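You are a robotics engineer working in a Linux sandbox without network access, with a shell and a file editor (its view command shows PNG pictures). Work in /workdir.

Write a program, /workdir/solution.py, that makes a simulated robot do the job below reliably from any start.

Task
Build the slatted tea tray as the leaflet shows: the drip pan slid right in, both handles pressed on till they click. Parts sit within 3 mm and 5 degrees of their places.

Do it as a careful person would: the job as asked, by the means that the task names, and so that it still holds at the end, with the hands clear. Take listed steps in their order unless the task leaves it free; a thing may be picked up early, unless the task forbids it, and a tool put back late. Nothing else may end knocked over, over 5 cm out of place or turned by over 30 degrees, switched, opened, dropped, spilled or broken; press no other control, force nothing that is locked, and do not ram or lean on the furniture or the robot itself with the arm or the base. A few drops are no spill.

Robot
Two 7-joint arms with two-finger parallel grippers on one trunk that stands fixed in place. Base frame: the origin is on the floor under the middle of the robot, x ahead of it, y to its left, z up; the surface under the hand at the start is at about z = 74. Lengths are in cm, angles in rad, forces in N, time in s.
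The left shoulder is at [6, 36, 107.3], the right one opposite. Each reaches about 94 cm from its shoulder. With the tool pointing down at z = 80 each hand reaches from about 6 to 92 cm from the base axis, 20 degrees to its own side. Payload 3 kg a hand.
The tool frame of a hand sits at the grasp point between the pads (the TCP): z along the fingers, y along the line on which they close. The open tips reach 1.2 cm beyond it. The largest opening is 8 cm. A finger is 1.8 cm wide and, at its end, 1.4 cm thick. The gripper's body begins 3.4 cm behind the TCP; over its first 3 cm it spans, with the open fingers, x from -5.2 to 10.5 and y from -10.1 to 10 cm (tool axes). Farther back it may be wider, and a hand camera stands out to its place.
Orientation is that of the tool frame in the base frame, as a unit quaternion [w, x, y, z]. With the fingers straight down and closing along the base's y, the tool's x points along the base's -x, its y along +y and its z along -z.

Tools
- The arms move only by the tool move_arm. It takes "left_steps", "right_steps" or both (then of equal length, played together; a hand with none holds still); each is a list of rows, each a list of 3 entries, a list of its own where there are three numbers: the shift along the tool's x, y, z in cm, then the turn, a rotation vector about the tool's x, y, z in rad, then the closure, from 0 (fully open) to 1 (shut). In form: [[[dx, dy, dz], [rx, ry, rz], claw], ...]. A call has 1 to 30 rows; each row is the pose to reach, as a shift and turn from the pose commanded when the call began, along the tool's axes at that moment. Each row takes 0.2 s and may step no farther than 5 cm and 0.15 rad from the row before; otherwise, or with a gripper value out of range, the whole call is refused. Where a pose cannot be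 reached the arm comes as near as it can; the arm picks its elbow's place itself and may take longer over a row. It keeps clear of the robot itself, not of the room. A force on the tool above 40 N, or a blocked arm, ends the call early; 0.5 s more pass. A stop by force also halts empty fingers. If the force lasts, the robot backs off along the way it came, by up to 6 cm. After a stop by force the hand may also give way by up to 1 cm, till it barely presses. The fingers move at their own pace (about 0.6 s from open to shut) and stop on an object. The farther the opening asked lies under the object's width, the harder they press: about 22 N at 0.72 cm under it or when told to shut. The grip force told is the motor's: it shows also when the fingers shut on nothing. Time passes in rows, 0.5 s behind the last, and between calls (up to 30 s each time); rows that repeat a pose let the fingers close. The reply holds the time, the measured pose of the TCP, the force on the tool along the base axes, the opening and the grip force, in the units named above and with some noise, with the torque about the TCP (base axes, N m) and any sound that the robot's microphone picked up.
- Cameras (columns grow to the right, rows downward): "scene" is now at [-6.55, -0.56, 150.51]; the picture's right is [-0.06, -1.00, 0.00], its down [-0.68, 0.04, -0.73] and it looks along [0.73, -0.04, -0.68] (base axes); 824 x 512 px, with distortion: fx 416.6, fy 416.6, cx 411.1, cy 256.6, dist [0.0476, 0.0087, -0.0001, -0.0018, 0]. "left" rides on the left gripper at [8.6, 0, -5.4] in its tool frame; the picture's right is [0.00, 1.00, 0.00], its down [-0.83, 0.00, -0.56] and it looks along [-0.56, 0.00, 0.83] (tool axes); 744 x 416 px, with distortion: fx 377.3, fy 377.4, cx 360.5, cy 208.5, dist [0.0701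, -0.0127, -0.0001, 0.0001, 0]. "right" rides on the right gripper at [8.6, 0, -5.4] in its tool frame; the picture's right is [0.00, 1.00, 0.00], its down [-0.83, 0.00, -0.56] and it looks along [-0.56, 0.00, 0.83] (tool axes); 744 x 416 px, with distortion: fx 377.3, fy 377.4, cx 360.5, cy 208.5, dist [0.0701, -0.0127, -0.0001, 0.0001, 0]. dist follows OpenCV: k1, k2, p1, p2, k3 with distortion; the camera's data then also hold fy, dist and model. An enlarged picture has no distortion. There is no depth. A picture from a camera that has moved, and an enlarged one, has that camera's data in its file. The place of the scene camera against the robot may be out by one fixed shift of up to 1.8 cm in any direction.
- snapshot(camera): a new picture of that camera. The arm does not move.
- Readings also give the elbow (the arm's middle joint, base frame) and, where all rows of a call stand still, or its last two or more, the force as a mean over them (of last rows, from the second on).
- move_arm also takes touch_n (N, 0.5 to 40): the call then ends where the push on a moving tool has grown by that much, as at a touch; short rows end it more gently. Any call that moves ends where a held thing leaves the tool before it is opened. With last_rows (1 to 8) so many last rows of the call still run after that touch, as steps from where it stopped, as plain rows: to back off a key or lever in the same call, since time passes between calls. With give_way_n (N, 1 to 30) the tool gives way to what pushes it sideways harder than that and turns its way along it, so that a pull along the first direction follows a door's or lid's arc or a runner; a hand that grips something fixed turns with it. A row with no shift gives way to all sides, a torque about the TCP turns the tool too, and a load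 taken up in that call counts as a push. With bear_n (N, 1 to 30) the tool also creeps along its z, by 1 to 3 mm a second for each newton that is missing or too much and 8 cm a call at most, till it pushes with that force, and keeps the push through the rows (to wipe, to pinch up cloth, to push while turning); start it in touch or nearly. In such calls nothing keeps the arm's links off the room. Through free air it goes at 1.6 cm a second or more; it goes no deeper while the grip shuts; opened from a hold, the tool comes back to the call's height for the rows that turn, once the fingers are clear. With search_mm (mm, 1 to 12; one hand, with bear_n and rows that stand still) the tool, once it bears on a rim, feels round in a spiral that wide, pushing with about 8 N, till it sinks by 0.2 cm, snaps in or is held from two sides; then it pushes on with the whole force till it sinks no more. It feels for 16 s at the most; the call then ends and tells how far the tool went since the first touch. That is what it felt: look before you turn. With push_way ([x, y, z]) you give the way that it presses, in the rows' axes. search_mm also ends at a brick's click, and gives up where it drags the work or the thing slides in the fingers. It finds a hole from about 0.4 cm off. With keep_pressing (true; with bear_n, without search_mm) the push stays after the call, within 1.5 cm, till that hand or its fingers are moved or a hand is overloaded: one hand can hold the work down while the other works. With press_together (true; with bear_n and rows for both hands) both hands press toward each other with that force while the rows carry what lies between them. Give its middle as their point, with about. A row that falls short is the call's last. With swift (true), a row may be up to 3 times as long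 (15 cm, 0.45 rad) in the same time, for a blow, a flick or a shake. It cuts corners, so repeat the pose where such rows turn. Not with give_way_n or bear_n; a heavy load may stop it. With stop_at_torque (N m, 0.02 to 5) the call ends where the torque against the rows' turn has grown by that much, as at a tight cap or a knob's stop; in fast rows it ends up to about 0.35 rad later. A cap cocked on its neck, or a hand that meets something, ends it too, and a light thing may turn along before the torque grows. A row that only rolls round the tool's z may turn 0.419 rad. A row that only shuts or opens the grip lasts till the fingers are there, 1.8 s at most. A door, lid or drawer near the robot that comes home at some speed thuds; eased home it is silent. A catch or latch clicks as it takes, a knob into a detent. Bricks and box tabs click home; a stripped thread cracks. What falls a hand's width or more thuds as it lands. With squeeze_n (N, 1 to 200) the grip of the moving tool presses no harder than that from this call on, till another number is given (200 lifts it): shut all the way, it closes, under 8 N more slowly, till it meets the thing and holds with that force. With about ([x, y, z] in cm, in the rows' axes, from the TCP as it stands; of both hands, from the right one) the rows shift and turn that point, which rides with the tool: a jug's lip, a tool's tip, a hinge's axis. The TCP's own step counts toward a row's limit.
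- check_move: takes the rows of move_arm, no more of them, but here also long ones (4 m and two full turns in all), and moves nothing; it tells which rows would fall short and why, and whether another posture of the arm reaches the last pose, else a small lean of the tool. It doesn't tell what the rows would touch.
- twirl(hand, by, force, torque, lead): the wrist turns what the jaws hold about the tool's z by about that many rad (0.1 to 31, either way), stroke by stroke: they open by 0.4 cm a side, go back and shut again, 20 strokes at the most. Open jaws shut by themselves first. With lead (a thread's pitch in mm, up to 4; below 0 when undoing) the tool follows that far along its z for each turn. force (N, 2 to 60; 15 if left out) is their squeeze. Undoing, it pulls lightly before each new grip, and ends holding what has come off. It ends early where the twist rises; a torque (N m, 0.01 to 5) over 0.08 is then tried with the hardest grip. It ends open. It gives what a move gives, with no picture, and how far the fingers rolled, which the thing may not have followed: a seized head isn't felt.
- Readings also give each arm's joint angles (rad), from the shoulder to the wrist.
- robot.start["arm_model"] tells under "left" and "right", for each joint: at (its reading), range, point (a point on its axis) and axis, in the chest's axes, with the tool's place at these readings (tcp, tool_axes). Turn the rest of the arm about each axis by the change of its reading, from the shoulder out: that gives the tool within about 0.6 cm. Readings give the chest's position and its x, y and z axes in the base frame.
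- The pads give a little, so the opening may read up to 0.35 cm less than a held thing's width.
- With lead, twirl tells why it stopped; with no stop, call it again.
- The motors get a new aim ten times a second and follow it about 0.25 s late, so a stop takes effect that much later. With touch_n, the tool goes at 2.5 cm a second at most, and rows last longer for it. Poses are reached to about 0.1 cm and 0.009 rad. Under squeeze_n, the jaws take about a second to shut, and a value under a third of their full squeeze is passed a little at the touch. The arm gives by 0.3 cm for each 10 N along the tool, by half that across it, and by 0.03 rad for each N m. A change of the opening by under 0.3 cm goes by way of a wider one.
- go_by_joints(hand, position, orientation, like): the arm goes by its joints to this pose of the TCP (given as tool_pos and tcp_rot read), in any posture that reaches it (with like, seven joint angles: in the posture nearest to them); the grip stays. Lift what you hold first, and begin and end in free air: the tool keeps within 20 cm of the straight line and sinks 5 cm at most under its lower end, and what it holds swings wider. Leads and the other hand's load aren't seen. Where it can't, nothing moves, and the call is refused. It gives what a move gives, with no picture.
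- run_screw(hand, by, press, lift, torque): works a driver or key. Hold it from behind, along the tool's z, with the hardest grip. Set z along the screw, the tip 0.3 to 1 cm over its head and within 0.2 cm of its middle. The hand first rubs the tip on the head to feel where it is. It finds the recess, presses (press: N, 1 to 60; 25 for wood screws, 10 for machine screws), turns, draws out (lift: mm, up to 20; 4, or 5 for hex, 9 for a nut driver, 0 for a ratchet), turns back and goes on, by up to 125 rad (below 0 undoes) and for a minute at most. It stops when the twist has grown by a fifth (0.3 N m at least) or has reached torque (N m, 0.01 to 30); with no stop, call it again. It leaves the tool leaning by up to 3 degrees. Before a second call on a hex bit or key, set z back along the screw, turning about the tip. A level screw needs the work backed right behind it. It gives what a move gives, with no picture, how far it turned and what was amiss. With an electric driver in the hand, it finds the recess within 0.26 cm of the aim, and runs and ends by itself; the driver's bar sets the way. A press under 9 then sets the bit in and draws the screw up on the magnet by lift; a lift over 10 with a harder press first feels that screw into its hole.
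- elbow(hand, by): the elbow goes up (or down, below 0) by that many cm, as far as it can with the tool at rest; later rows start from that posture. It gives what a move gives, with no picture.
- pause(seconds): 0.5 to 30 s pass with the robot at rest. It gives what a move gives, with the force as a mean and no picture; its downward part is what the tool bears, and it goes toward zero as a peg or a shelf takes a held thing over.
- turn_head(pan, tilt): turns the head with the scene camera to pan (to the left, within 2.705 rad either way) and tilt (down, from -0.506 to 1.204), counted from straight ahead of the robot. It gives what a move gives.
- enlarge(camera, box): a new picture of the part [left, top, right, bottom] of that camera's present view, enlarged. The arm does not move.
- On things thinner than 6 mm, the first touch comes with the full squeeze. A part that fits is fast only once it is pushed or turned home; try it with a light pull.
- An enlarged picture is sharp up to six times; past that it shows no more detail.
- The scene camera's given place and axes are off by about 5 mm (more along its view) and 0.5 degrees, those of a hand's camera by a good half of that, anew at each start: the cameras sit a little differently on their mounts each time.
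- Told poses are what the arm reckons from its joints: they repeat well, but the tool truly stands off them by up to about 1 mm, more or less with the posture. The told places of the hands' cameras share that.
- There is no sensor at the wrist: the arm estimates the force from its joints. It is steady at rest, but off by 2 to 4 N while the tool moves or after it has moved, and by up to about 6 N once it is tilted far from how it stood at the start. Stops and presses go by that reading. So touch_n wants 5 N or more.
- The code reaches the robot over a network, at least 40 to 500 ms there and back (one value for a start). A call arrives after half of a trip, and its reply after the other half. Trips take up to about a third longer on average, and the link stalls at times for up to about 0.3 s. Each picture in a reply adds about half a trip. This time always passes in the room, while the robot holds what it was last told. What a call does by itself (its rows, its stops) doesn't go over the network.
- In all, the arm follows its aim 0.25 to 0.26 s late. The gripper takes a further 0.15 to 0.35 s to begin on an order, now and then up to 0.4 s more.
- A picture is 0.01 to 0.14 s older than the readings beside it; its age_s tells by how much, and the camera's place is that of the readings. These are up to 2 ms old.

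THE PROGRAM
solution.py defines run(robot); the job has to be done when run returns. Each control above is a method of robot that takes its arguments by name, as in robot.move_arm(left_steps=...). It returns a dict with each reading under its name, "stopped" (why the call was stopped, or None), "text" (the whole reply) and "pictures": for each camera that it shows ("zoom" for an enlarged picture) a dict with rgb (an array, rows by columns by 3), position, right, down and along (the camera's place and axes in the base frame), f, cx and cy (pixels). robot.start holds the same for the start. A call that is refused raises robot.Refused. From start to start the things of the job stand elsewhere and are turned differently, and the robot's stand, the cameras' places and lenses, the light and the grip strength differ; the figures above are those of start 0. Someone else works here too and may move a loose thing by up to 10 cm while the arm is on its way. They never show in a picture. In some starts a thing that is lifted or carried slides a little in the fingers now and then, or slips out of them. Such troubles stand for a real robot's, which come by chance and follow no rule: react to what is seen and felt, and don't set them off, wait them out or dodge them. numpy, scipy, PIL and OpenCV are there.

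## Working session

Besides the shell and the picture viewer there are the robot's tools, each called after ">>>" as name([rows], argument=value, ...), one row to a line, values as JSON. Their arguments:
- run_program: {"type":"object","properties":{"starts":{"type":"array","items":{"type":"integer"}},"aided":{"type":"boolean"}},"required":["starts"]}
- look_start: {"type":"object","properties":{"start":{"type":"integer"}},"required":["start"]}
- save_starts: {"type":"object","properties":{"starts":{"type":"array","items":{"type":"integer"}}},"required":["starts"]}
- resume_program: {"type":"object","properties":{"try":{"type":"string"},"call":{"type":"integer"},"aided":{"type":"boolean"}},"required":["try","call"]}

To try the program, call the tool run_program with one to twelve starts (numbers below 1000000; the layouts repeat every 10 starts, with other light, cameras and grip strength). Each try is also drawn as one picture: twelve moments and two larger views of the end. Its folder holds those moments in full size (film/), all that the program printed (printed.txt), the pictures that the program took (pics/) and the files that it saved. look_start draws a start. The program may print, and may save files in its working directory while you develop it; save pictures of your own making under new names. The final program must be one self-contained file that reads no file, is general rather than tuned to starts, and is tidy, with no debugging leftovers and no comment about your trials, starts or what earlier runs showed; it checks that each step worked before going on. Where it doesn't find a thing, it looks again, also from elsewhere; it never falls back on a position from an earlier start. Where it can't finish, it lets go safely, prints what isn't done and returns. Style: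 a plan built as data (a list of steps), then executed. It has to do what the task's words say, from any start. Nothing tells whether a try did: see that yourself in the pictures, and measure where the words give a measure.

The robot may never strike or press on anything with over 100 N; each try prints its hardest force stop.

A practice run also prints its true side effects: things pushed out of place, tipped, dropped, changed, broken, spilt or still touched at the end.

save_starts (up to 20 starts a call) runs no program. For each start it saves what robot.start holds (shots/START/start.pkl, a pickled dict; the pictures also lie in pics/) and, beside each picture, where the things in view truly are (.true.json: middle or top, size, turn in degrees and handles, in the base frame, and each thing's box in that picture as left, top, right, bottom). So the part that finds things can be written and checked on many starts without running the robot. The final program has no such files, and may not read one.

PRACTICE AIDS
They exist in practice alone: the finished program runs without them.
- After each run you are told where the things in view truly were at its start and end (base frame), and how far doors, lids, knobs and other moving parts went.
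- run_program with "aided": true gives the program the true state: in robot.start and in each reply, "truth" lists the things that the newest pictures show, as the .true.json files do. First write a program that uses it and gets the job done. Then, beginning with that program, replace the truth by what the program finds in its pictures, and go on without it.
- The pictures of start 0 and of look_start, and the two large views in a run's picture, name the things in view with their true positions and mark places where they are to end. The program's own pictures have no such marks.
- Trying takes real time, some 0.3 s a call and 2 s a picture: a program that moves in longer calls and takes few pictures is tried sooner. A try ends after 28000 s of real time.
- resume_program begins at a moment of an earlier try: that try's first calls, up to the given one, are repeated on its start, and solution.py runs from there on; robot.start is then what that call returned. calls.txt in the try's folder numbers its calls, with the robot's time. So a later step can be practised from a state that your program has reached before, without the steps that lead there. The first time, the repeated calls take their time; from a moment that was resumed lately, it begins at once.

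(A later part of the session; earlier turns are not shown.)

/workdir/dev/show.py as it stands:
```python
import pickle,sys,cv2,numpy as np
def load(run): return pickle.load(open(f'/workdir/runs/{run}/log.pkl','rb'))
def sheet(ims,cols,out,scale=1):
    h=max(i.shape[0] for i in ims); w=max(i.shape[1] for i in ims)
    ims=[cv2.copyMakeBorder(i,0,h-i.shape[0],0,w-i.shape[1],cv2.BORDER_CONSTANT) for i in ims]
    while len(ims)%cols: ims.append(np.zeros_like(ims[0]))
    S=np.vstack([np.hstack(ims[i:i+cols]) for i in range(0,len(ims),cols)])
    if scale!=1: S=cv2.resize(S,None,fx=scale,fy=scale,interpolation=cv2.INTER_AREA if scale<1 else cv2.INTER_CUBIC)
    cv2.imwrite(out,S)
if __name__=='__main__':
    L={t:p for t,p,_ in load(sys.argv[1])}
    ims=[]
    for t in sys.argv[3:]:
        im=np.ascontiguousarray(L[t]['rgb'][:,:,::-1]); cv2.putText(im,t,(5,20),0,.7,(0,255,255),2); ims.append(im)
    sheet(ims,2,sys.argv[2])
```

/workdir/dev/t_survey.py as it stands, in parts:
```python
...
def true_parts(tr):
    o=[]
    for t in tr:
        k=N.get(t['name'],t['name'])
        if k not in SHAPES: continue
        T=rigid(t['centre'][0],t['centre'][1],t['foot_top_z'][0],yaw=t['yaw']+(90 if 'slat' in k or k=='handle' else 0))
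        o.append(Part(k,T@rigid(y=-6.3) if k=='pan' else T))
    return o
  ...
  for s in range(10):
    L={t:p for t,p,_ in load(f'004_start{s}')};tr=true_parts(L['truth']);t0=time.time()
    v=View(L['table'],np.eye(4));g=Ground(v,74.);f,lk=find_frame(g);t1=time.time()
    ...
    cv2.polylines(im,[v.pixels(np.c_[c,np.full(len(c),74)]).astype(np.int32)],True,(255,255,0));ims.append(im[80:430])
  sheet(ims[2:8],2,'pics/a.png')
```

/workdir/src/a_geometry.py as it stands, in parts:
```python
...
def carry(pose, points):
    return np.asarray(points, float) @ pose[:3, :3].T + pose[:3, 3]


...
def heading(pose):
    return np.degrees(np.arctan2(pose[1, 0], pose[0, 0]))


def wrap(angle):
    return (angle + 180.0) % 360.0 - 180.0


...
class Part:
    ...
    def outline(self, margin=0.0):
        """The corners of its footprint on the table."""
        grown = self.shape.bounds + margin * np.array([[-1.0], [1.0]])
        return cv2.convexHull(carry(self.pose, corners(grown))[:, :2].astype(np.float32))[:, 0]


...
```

View /workdir/start0/pics/000_scene.png

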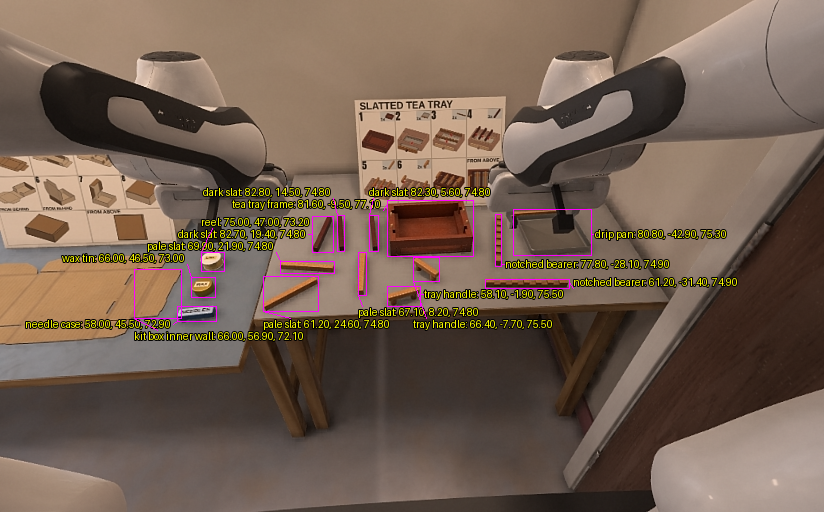

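```bash
cd /workdir; cat > dev/lay.py <<'E'
import sys; sys.path.insert(0,'dev')
from show import *
ims=[]
for s in range(10):
    L={t:p for t,p,_ in load(f'004_start{s}')}
    im=np.ascontiguousarray(L['table']['rgb'][60:430,:,::-1]); cv2.putText(im,str(s),(5,30),0,1,(0,255,255),2); ims.append(im)
sheet(ims,2,'pics/a.png')
E
python3 dev/lay.py; python3 dev/show.py 003_start0 pics/b.png f0 f2 p0 p2 b0 h0; python3 -c "
import sys; sys.path.insert(0,'dev')
from show import *
print([t for t,_,_ in load('003_start0')]); L=load('004_start0'); print([t for t,_,_ in L]); print([ (t['name'],t.keys()) for t in dict((t,p) for t,p,_ in L)['truth']][:2])"; cat solution.py | tail -30
```

```text
['leaf', 'f0', 'f0z', 'f1', 'f1z', 'f2', 'f2z', 'f3', 'f3z', 'f4', 'f4z', 'f5', 'f5z', 'f6', 'f6z', 'p0', 'p0z', 'p1', 'p1z', 'p2', 'p2z', 'p3', 'p3z', 'b0', 'b0z', 'b1', 'b1z', 'b2', 'b2z', 'h0', 'h0z', 'h1', 'h1z', 'h2', 'h2z']
['scene', 'table', 'truth', 'leaf', 'r0', 'r1', 'r2', 'l0']
[('tea tray frame', dict_keys(['name', 'centre', 'size', 'yaw', 'tilt', 'foot_top_z'])), ('drip pan', dict_keys(['name', 'centre', 'size', 'yaw', 'tilt', 'foot_top_z']))]
        return q,np.linalg.norm(e),P
def quat(R): q=Rot.from_matrix(R).as_quat(); return [q[3],q[0],q[1],q[2]]
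def run(robot):
    x=X(robot); h='right'
    K=Kin(robot.start['arm_model'][h],np.array(robot.start['chest position']))
    x.go('left',[50,38,122],down(0)); x.go('right',[65,-25,90],down(0))
    def el(): x.say('   elbow',x.last['right_elbow'],x.last['right_joint angles'])
    el()
    q,e,P=K.ik(np.array([65,-25,90.]),down(0),x.last['right_joint angles'],.75); x.say(q.round(2),e,P[3].round(1))
    x.last=robot.go_by_joints(hand=h,position=[65,-25,90],orientation=quat(down(0)),like=q.tolist()); el()
    for p,a in(([77,-41,86],92),([77,-41,79],92),([84,-43,82],92),([80,-45,82],0),([60,-42,82],90),([60,-15,82],90),([75,-5,88],0),([77,-41,82],92)):
        x.go(h,p,down(a)); el()
    x.go(h,[73,-15,88],down(0))
    # fine positioning, commanded pose known
    def st(d,rv,n=1,tag=''):
        p0,R0=x.pose(h)
        x.last=robot.move_arm(right_steps=[[(np.array(d)*min(1,(k+1)/n)).tolist(),np.radians(np.array(rv)*min(1,(k+1)/n)).tolist(),0] for k in range(n)])
        p,R=x.pose(h); x.say('st',d,rv,n,'->',(R0.T@(p-p0)).round(2),np.degrees(Rot.from_matrix(R0.T@R).as_rotvec()).round(2))
    for k in range(2): st([0,0,0],[0,0,0])
    for d in([.03,0,0],[.03,0,0],[.03,0,0],[-.03,0,0],[-.03,0,0],[0,.03,0],[0,.03,0],[0,.03,0],[0,-.03,0],[0,-.03,0],[0,0,.1],[0,0,.1],[0,0,.3],[0,0,.3],[0,0,-.3],[0,0,-.3]): st(d,[0,0,0])
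    for r in(.15,.15,.15,.15,-.15,-.15,-.15,-.15): st([0,0,0],[0,0,r])
    for d in(1,1,-1,-1): st([0,0,d],[0,0,0],5)
    c=np.array([80.1,-10.1,74]); a=78
    g=c+7.4*U(a+90)
    x.go(h,g+[0,0,12],down(a),claw=.55); x.go(h,g+[0,0,3.6],down(a),step=2); x.grip(h,1); x.go(h,g+[0,0,8],down(a),step=1)
    c=np.array([81,-17.5,74])
    x.go(h,c+[0,0,8]+7.4*U(a+90),down(a),step=1);a+=90
    x.go(h,c+[0,0,8]+7.4*U(a+90),down(a),step=1);x.go(h,c+[0,0,3.6]+7.4*U(a+90),down(a),step=.5)
    x.grip(h,.55); p,R=x.pose(h); x.go(h,p+[0,0,9],R)
    x.save()
```

View /workdir/pics/a.png

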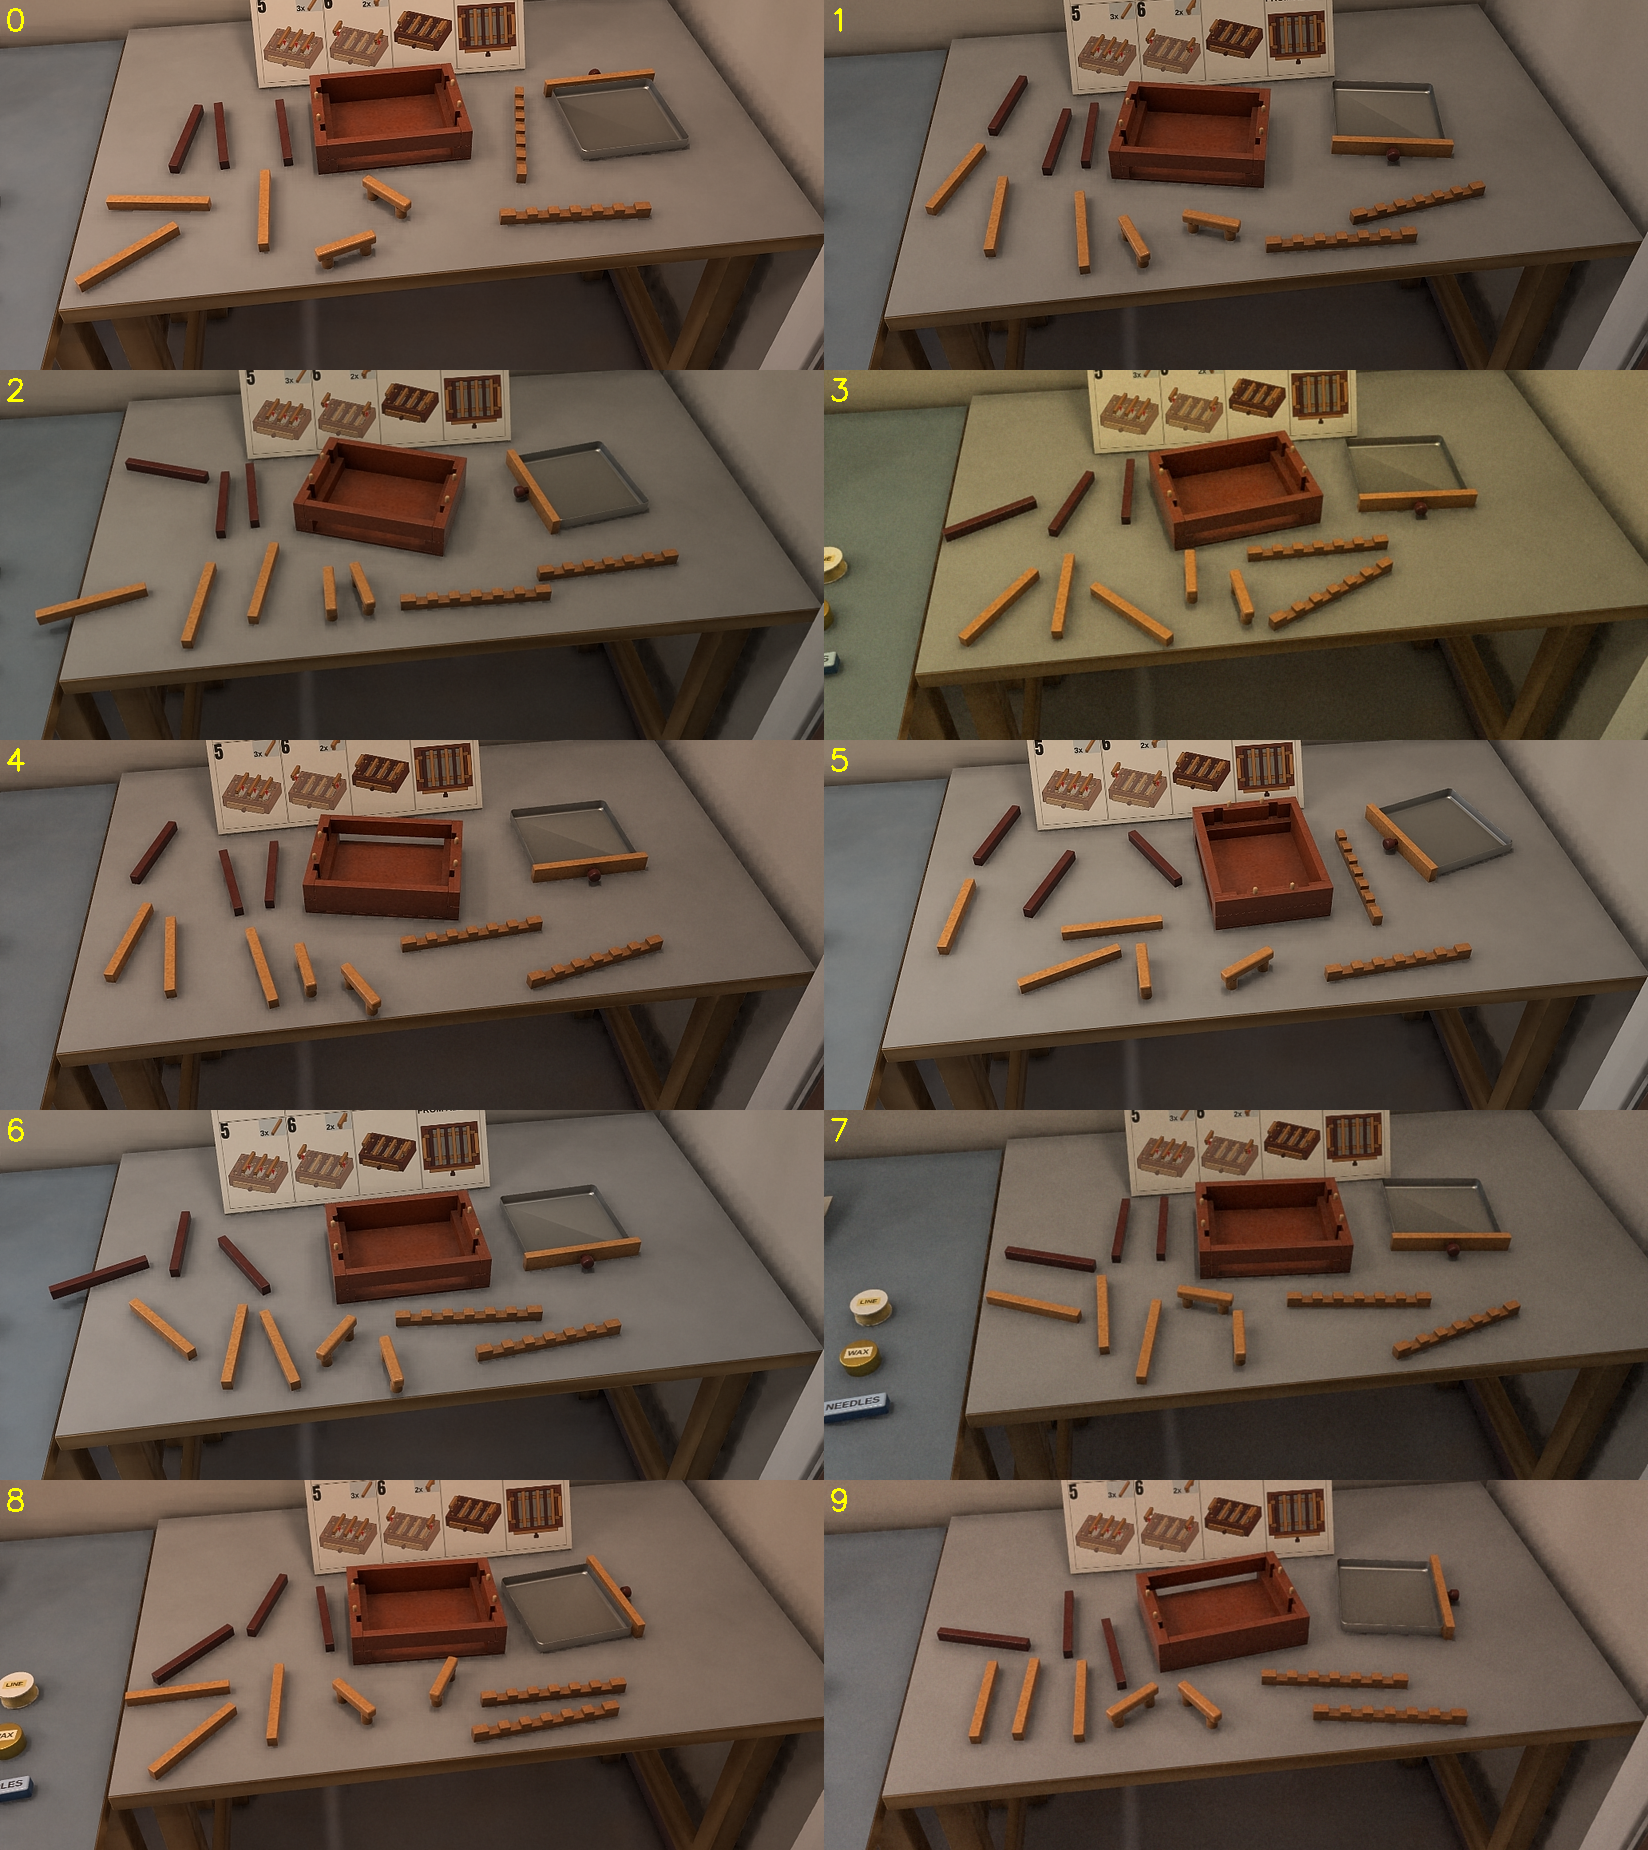

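View /workdir/pics/b.png

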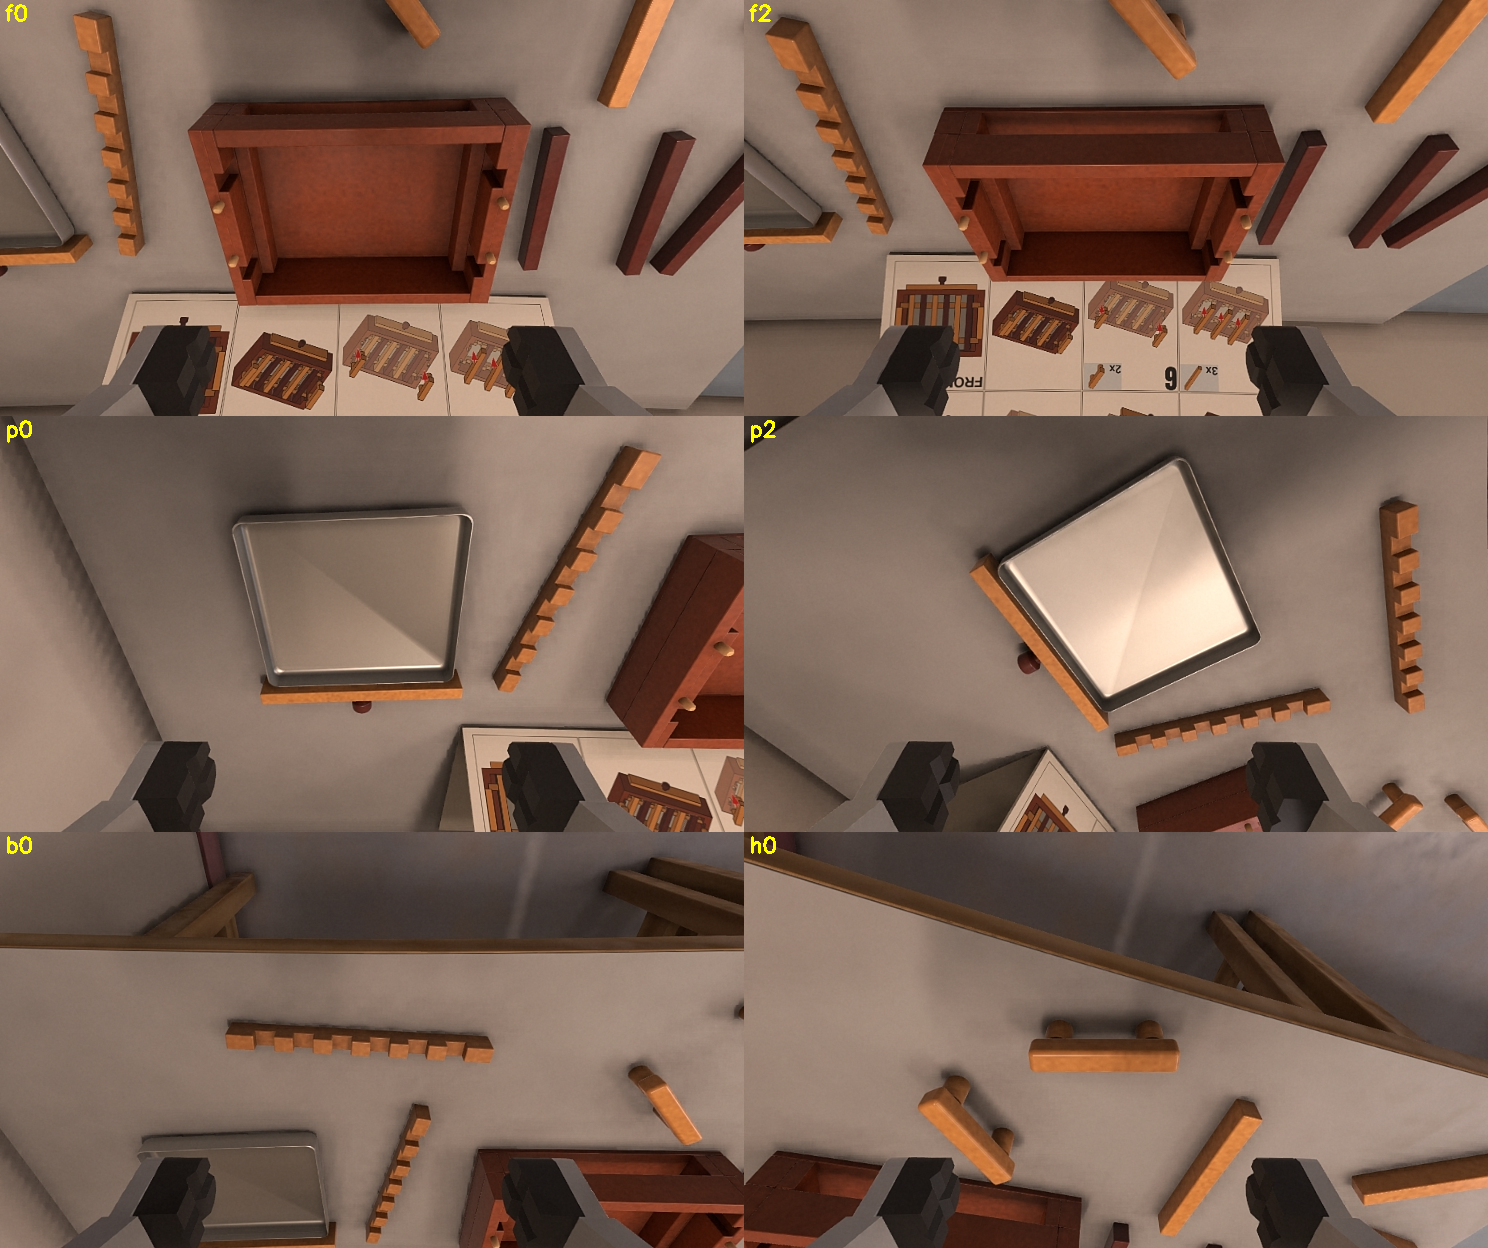

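```bash
cd /workdir; cat > dev/lay2.py <<'E'
import sys; sys.path.insert(0,'dev')
from t_survey import *
ims=[]
for s in range(10):
    L={t:p for t,p,_ in load(f'004_start{s}')};tr=true_parts(L['truth'])
    out=[]
    for p in tr:
        if 'slat' in p.kind:
            e=carry(p.pose,[[-5.5,0,0],[0,0,0],[5.5,0,0]])[:,:2]
            rl=np.linalg.norm(e-[6,36],axis=1); rr=np.linalg.norm(e-[6,-36],axis=1)
            rad=np.degrees(np.arctan2(e[1,1]-36,e[1,0]-6))
            out.append('%s L%.0f/%.0f R%.0f/%.0f a%.0f'%(p.kind[0],rl[1],rl.min(),rr[1],rr.min(),wrap(2*(heading(p.pose)-rad))/2))
    print(s,' | '.join(out))
    im=np.full((330,620,3),255,np.uint8)
    def P(q): q=np.asarray(q); return np.c_[(38-q[:,1])*6,(103-q[:,0])*6].astype(np.int32)
    for p in tr: cv2.polylines(im,[P(p.outline())],True,(0,0,0))
    cv2.circle(im,tuple(P(carry(tr[0].pose,[[0,-8,0]]))[0].tolist()),5,(0,0,255),-1)
    for y in (36,-36): cv2.circle(im,tuple(P([[6,y]])[0].tolist()),79*6,(255,0,0))
    cv2.line(im,(0,int((103-54.5)*6)),(620,int((103-54.5)*6)),(0,160,0))
    cv2.putText(im,str(s),(5,30),0,1,(0,0,255),2); ims.append(im)
sheet(ims,3,'pics/a.png')
E
python3 dev/lay2.py; python3 -c "
import pickle
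s=pickle.load(open('/workdir/shots/0/start.pkl','rb')); print(s['arm_model']['right']); print(s.keys())"; sed -n 1,12p runs/006_start4/calls.txt | cut -c1-200
```

```text
0 d L82/77 R87/82 a27 | p L67/62 R75/71 a24 | d L80/75 R92/87 a23 | p L65/65 R86/82 a-86 | d L78/73 R95/91 a1 | p L56/52 R82/81 a-41
1 d L83/78 R90/85 a14 | p L65/60 R74/70 a28 | d L81/75 R91/87 a6 | p L65/60 R84/81 a11 | d L88/83 R104/100 a-6 | p L72/66 R94/92 a-16
2 d L83/78 R92/87 a22 | p L67/62 R75/72 a13 | d L81/75 R92/88 a16 | p L61/56 R78/75 a10 | d L87/86 R105/100 a76 | p L60/58 R89/86 a-69
3 d L86/81 R87/82 a19 | p L64/63 R66/61 a75 | d L81/75 R89/86 a-4 | p L64/59 R74/70 a18 | d L76/73 R93/93 a-51 | p L60/55 R79/78 a-19
4 d L82/77 R88/83 a17 | p L65/61 R73/68 a39 | d L79/75 R90/85 a28 | p L64/59 R83/79 a19 | d L85/80 R103/100 a-11 | p L66/61 R90/87 a-6
5 d L87/84 R86/80 a53 | p L72/69 R76/74 a-61 | d L78/73 R90/87 a-8 | p L63/60 R74/73 a-45 | d L88/83 R105/102 a-12 | p L70/65 R93/90 a-1
6 d L79/75 R88/83 a48 | p L65/61 R71/66 a43 | d L83/77 R98/94 a8 | p L64/59 R76/72 a15 | d L75/73 R100/99 a-64 | p L65/62 R85/80 a52
7 d L89/84 R86/81 a20 | p L68/62 R67/63 a20 | d L86/81 R89/84 a15 | p L70/65 R75/71 a27 | d L78/78 R89/85 a87 | p L68/68 R82/78 a85
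8 d L85/80 R84/79 a28 | p L67/62 R74/70 a21 | d L86/80 R92/89 a-3 | p L58/53 R77/77 a-25 | d L73/69 R90/89 a-33 | p L66/65 R85/81 a-74
9 d L76/71 R80/75 a34 | p L66/61 R75/71 a23 | d L80/75 R89/85 a19 | p L65/60 R81/77 a12 | d L75/75 R94/90 a83 | p L64/58 R84/81 a9
{'at': [0.09268, -0.12462, 0.09896, 2.39197, 0.01606, 0.87354, 0.18064], 'range': [[-2.86234, 2.86234], [-1.72788, 1.72788], [-2.86234, 2.86234], [0.10472, 3.03687], [-2.86234, 2.86234], [-0.57596, 3.12414], [-3.64774, 2.07694]], 'point': [[6.0, -36.0, 0.0], [6.0, -36.0, 0.0], [2.09, -36.36, 31.35], [10.12, -34.8, 32.38], [44.27, -28.43, 14.04], [44.27, -28.43, 14.04], [52.93, -26.84, 3.35]], 'axis': [[0.0, 0.0, 1.0], [-0.0926, 0.9957, 0.0], [-0.1238, -0.0115, 0.9922], [-0.1898, 0.9818, -0.0123], [0.7542, 0.1378, -0.6421], [-0.1796, 0.9837, 0.0001], [0.0001, 0.0001, -1.0]], 'slides': [False, False, False, False, False, False, False], 'tcp': [52.93, -26.84, -6.65], 'tool_axes': [[-1.0, 0.0, -0.0001], [0.0, 1.0, 0.0001], [0.0001, 0.0001, -1.0]]}
dict_keys(['stopped', 'text', 'time_s', 'left_tool_pos', 'left_tcp_rot', 'left_force', 'left_moment', 'left_gripper_width', 'left_finger_force', 'left_joint angles', 'left_elbow', 'right_tool_pos', 'right_tcp_rot', 'right_force', 'right_moment', 'right_gripper_width', 'right_finger_force', 'right_joint angles', 'right_elbow', 'chest position', 'chest axes', 'head pan, tilt', 'pictures', 'arm_model'])
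1 2.1 s move_arm
2 3.5 s move_arm
3 5.5 s go_by_joints
4 8.7 s move_arm
5 9.8 s move_arm
6 11.0 s move_arm
7 14.1 s move_arm
8 17.2 s move_arm
9 19.4 s move_arm
10 22.5 s move_arm
11 25.7 s move_arm
12 28.8 s move_arm
```

View /workdir/pics/a.png

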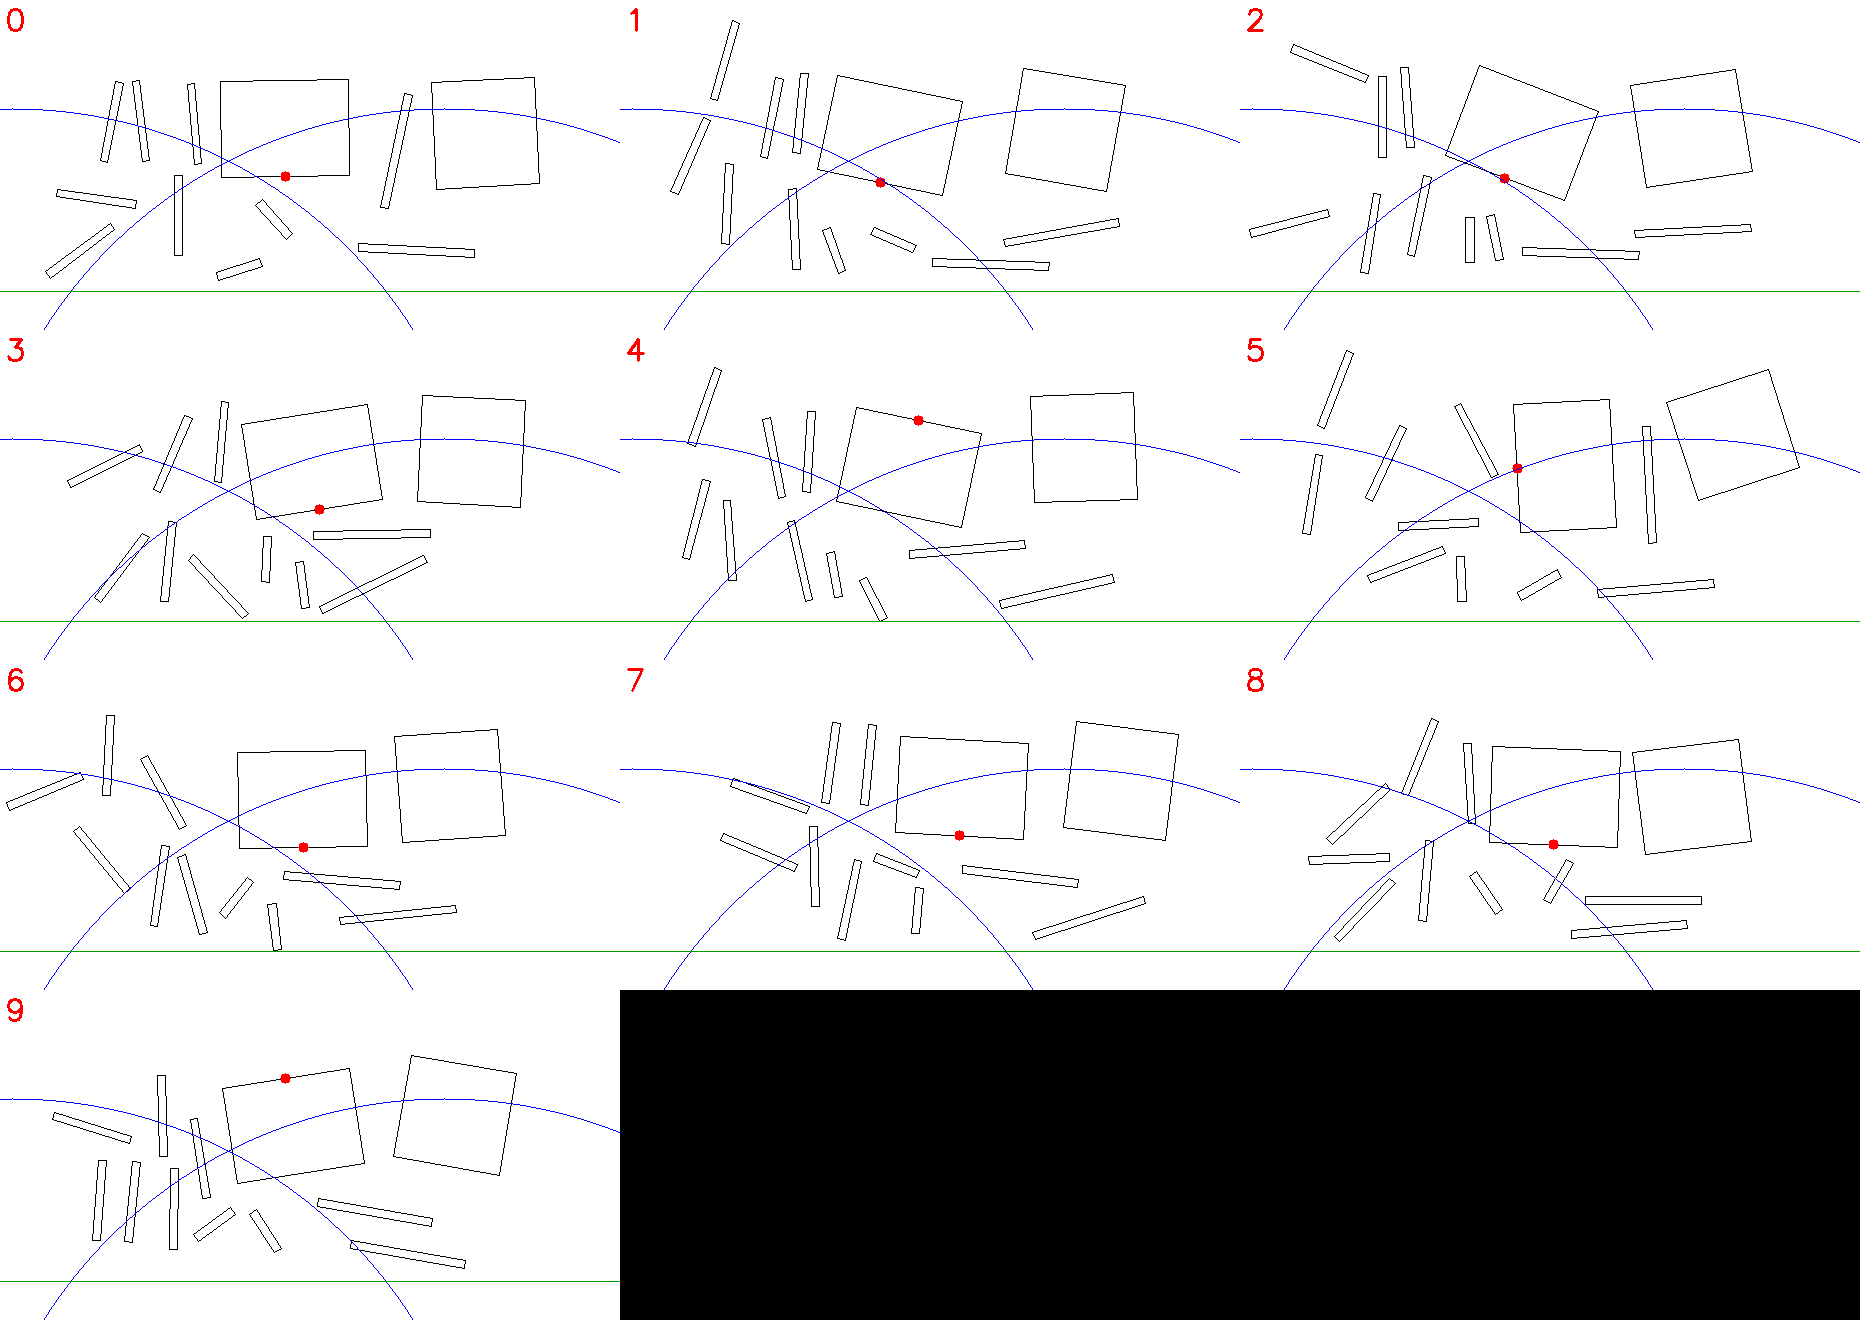

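```bash
cd /workdir; df -h . | tail -1; du -sh runs/*; ls runs/004_start0 runs/004_start0/pics | head -40; cat runs/004_start0/pics/*right*.json | head -30; grep -n "elbow\|^\[" runs/006_start4/out.txt | cut -c1-150 | head -12; python3 -c "
import pickle
s=pickle.load(open('/workdir/shots/0/start.pkl','rb')); print(s['arm_model']['left']['range'],s['arm_model']['left']['axis'][-1],s['arm_model']['left']['at']); p=s['pictures']['right']; print({k:v for k,v in p.items() if k!='rgb'})"; head -3 runs/006_start4/out.txt
```

```text
/dev/vda        252G  1.7G   80G   2% /
7.9M	runs/002_start0
50M	runs/003_start0
16M	runs/004_start0
16M	runs/004_start1
16M	runs/004_start2
16M	runs/004_start3
16M	runs/004_start4
16M	runs/004_start5
16M	runs/004_start6
16M	runs/004_start7
16M	runs/004_start8
17M	runs/004_start9
22M	runs/005_start4
5.4M	runs/006_start4
runs/004_start0:
calls.txt
film
film.png
log.pkl
pics
printed.txt
solution.py

runs/004_start0/pics:
000_left.json
000_left.png
000_right.json
000_right.png
000_scene.json
000_scene.png
005_scene.json
005_scene.png
006_zoom.json
006_zoom.png
007_zoom.json
007_zoom.png
009_right.json
009_right.png
012_right.json
012_right.png
014_right.json
014_right.png
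017_left.json
017_left.png
{"position": [44.37, -26.78, 106.03], "right": [-0.001, 1.0, 0.0004], "down": [0.8271, 0.0006, 0.5621], "along": [0.5621, 0.0009, -0.8271], "f": 377.3, "cx": 360.5, "cy": 208.5, "fy": 377.4, "dist": [0.0701, -0.0127, -0.0001, 0.0001, 0], "model": "radial", "age_s": 0.022}{"position": [57.49, -24.88, 109.36], "right": [-0.0011, 1.0, 0.0005], "down": [0.8274, 0.0006, 0.5618], "along": [0.5618, 0.001, -0.8274], "f": 377.3, "cx": 360.5, "cy": 208.5, "fy": 377.4, "dist": [0.0701, -0.0127, -0.0001, 0.0001, 0], "model": "radial", "age_s": 0.022}{"position": [61.47, -11.93, 97.32], "right": [0.0003, 1.0, -0.0004], "down": [0.8249, -0.0001, 0.5652], "along": [0.5652, -0.0005, -0.8249], "f": 377.3, "cx": 360.5, "cy": 208.5, "fy": 377.4, "dist": [0.0701, -0.0127, -0.0001, 0.0001, 0], "model": "radial", "age_s": 0.047}{"position": [46.42, -30.04, 105.24], "right": [-0.0028, 1.0, 0.0066], "down": [0.8269, -0.0015, 0.5624], "along": [0.5624, 0.0071, -0.8269], "f": 377.3, "cx": 360.5, "cy": 208.5, "fy": 377.4, "dist": [0.0701, -0.0127, -0.0001, 0.0001, 0], "model": "radial", "age_s": 0.031}3:   elbow [25.2, -33.19, 133.62] [0.11, 0.38, 0.077, 2.026, -0.042, 0.738, 0.213]
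4:[ 0.75  0.45 -0.59  2.02  0.35  0.77 -0.05] 1.5188480493885413e-15 [ 23.7 -25.8 132.8]
5:   elbow [23.8, -25.9, 132.8] [0.742, 0.449, -0.581, 2.016, 0.347, 0.775, -0.045]
7:   elbow [33.7, -34.41, 124.6] [0.131, 0.764, -0.251, 1.511, 0.225, 0.894, -1.801]
9:   elbow [35.7, -34.69, 120.82] [0.103, 0.895, -0.216, 1.477, 0.239, 0.798, -1.806]
11:   elbow [37.9, -36.88, 114.09] [0.026, 1.11, -0.206, 0.983, 0.209, 1.066, -1.773]
13:   elbow [36.71, -33.11, 117.9] [0.222, 1.011, -0.497, 1.271, 0.506, 0.986, -0.353]
15:   elbow [26.6, -34.7, 132.59] [0.166, 0.433, -0.258, 2.241, 0.222, 0.483, -1.847]
17:   elbow [25.69, -25.49, 131.2] [0.559, 0.499, -0.185, 2.096, 0.175, 0.562, -1.318]
19:   elbow [31.01, -19.19, 119.9] [0.707, 0.939, -0.436, 1.203, 0.396, 1.087, 0.243]
21:   elbow [34.8, -35.08, 122.7] [0.087, 0.827, -0.195, 1.506, 0.209, 0.822, -1.798]
[[-2.86234, 2.86234], [-1.72788, 1.72788], [-2.86234, 2.86234], [0.10472, 3.03687], [-2.86234, 2.86234], [-0.57596, 3.12414], [-3.64774, 2.07694]] [-0.0002, 0.0001, 1.0] [0.10559, -0.14504, 0.08465, 2.38796, 0.01571, 0.89815, 0.18082]
{'position': array([ 44.37, -26.78, 106.03]), 'right': array([-1.e-03,  1.e+00,  4.e-04]), 'down': array([8.271e-01, 6.000e-04, 5.621e-01]), 'along': array([ 0.5621,  0.0009, -0.8271]), 'f': 377.3, 'cx': 360.5, 'cy': 208.5, 'fy': 377.4, 'dist': array([ 0.0701, -0.0127, -0.0001,  0.0001,  0.    ]), 'model': 'radial', 'age_s': 0.022}
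go left [ 50  38 122] err [ 0.02 -0.03 -0.05] 0.16 None t 2.1 w 7.99 0.0 [0.17, -0.15, 0.02] [0.007, -0.379, -0.044, 2.086, -0.014, 1.431, -0.031] [-0.9, -0.4, -0.7]
go right [ 65 -25  90] err [ 0.01  0.02 -0.06] 0.11 None t 3.5 w 7.99 0.1 [-0.09, -0.06, -0.1] [0.11, 0.38, 0.077, 2.026, -0.042, 0.738, 0.213] [0.1, 1.2, -0.8]
   elbow [25.2, -33.19, 133.62] [0.11, 0.38, 0.077, 2.026, -0.042, 0.738, 0.213]
```

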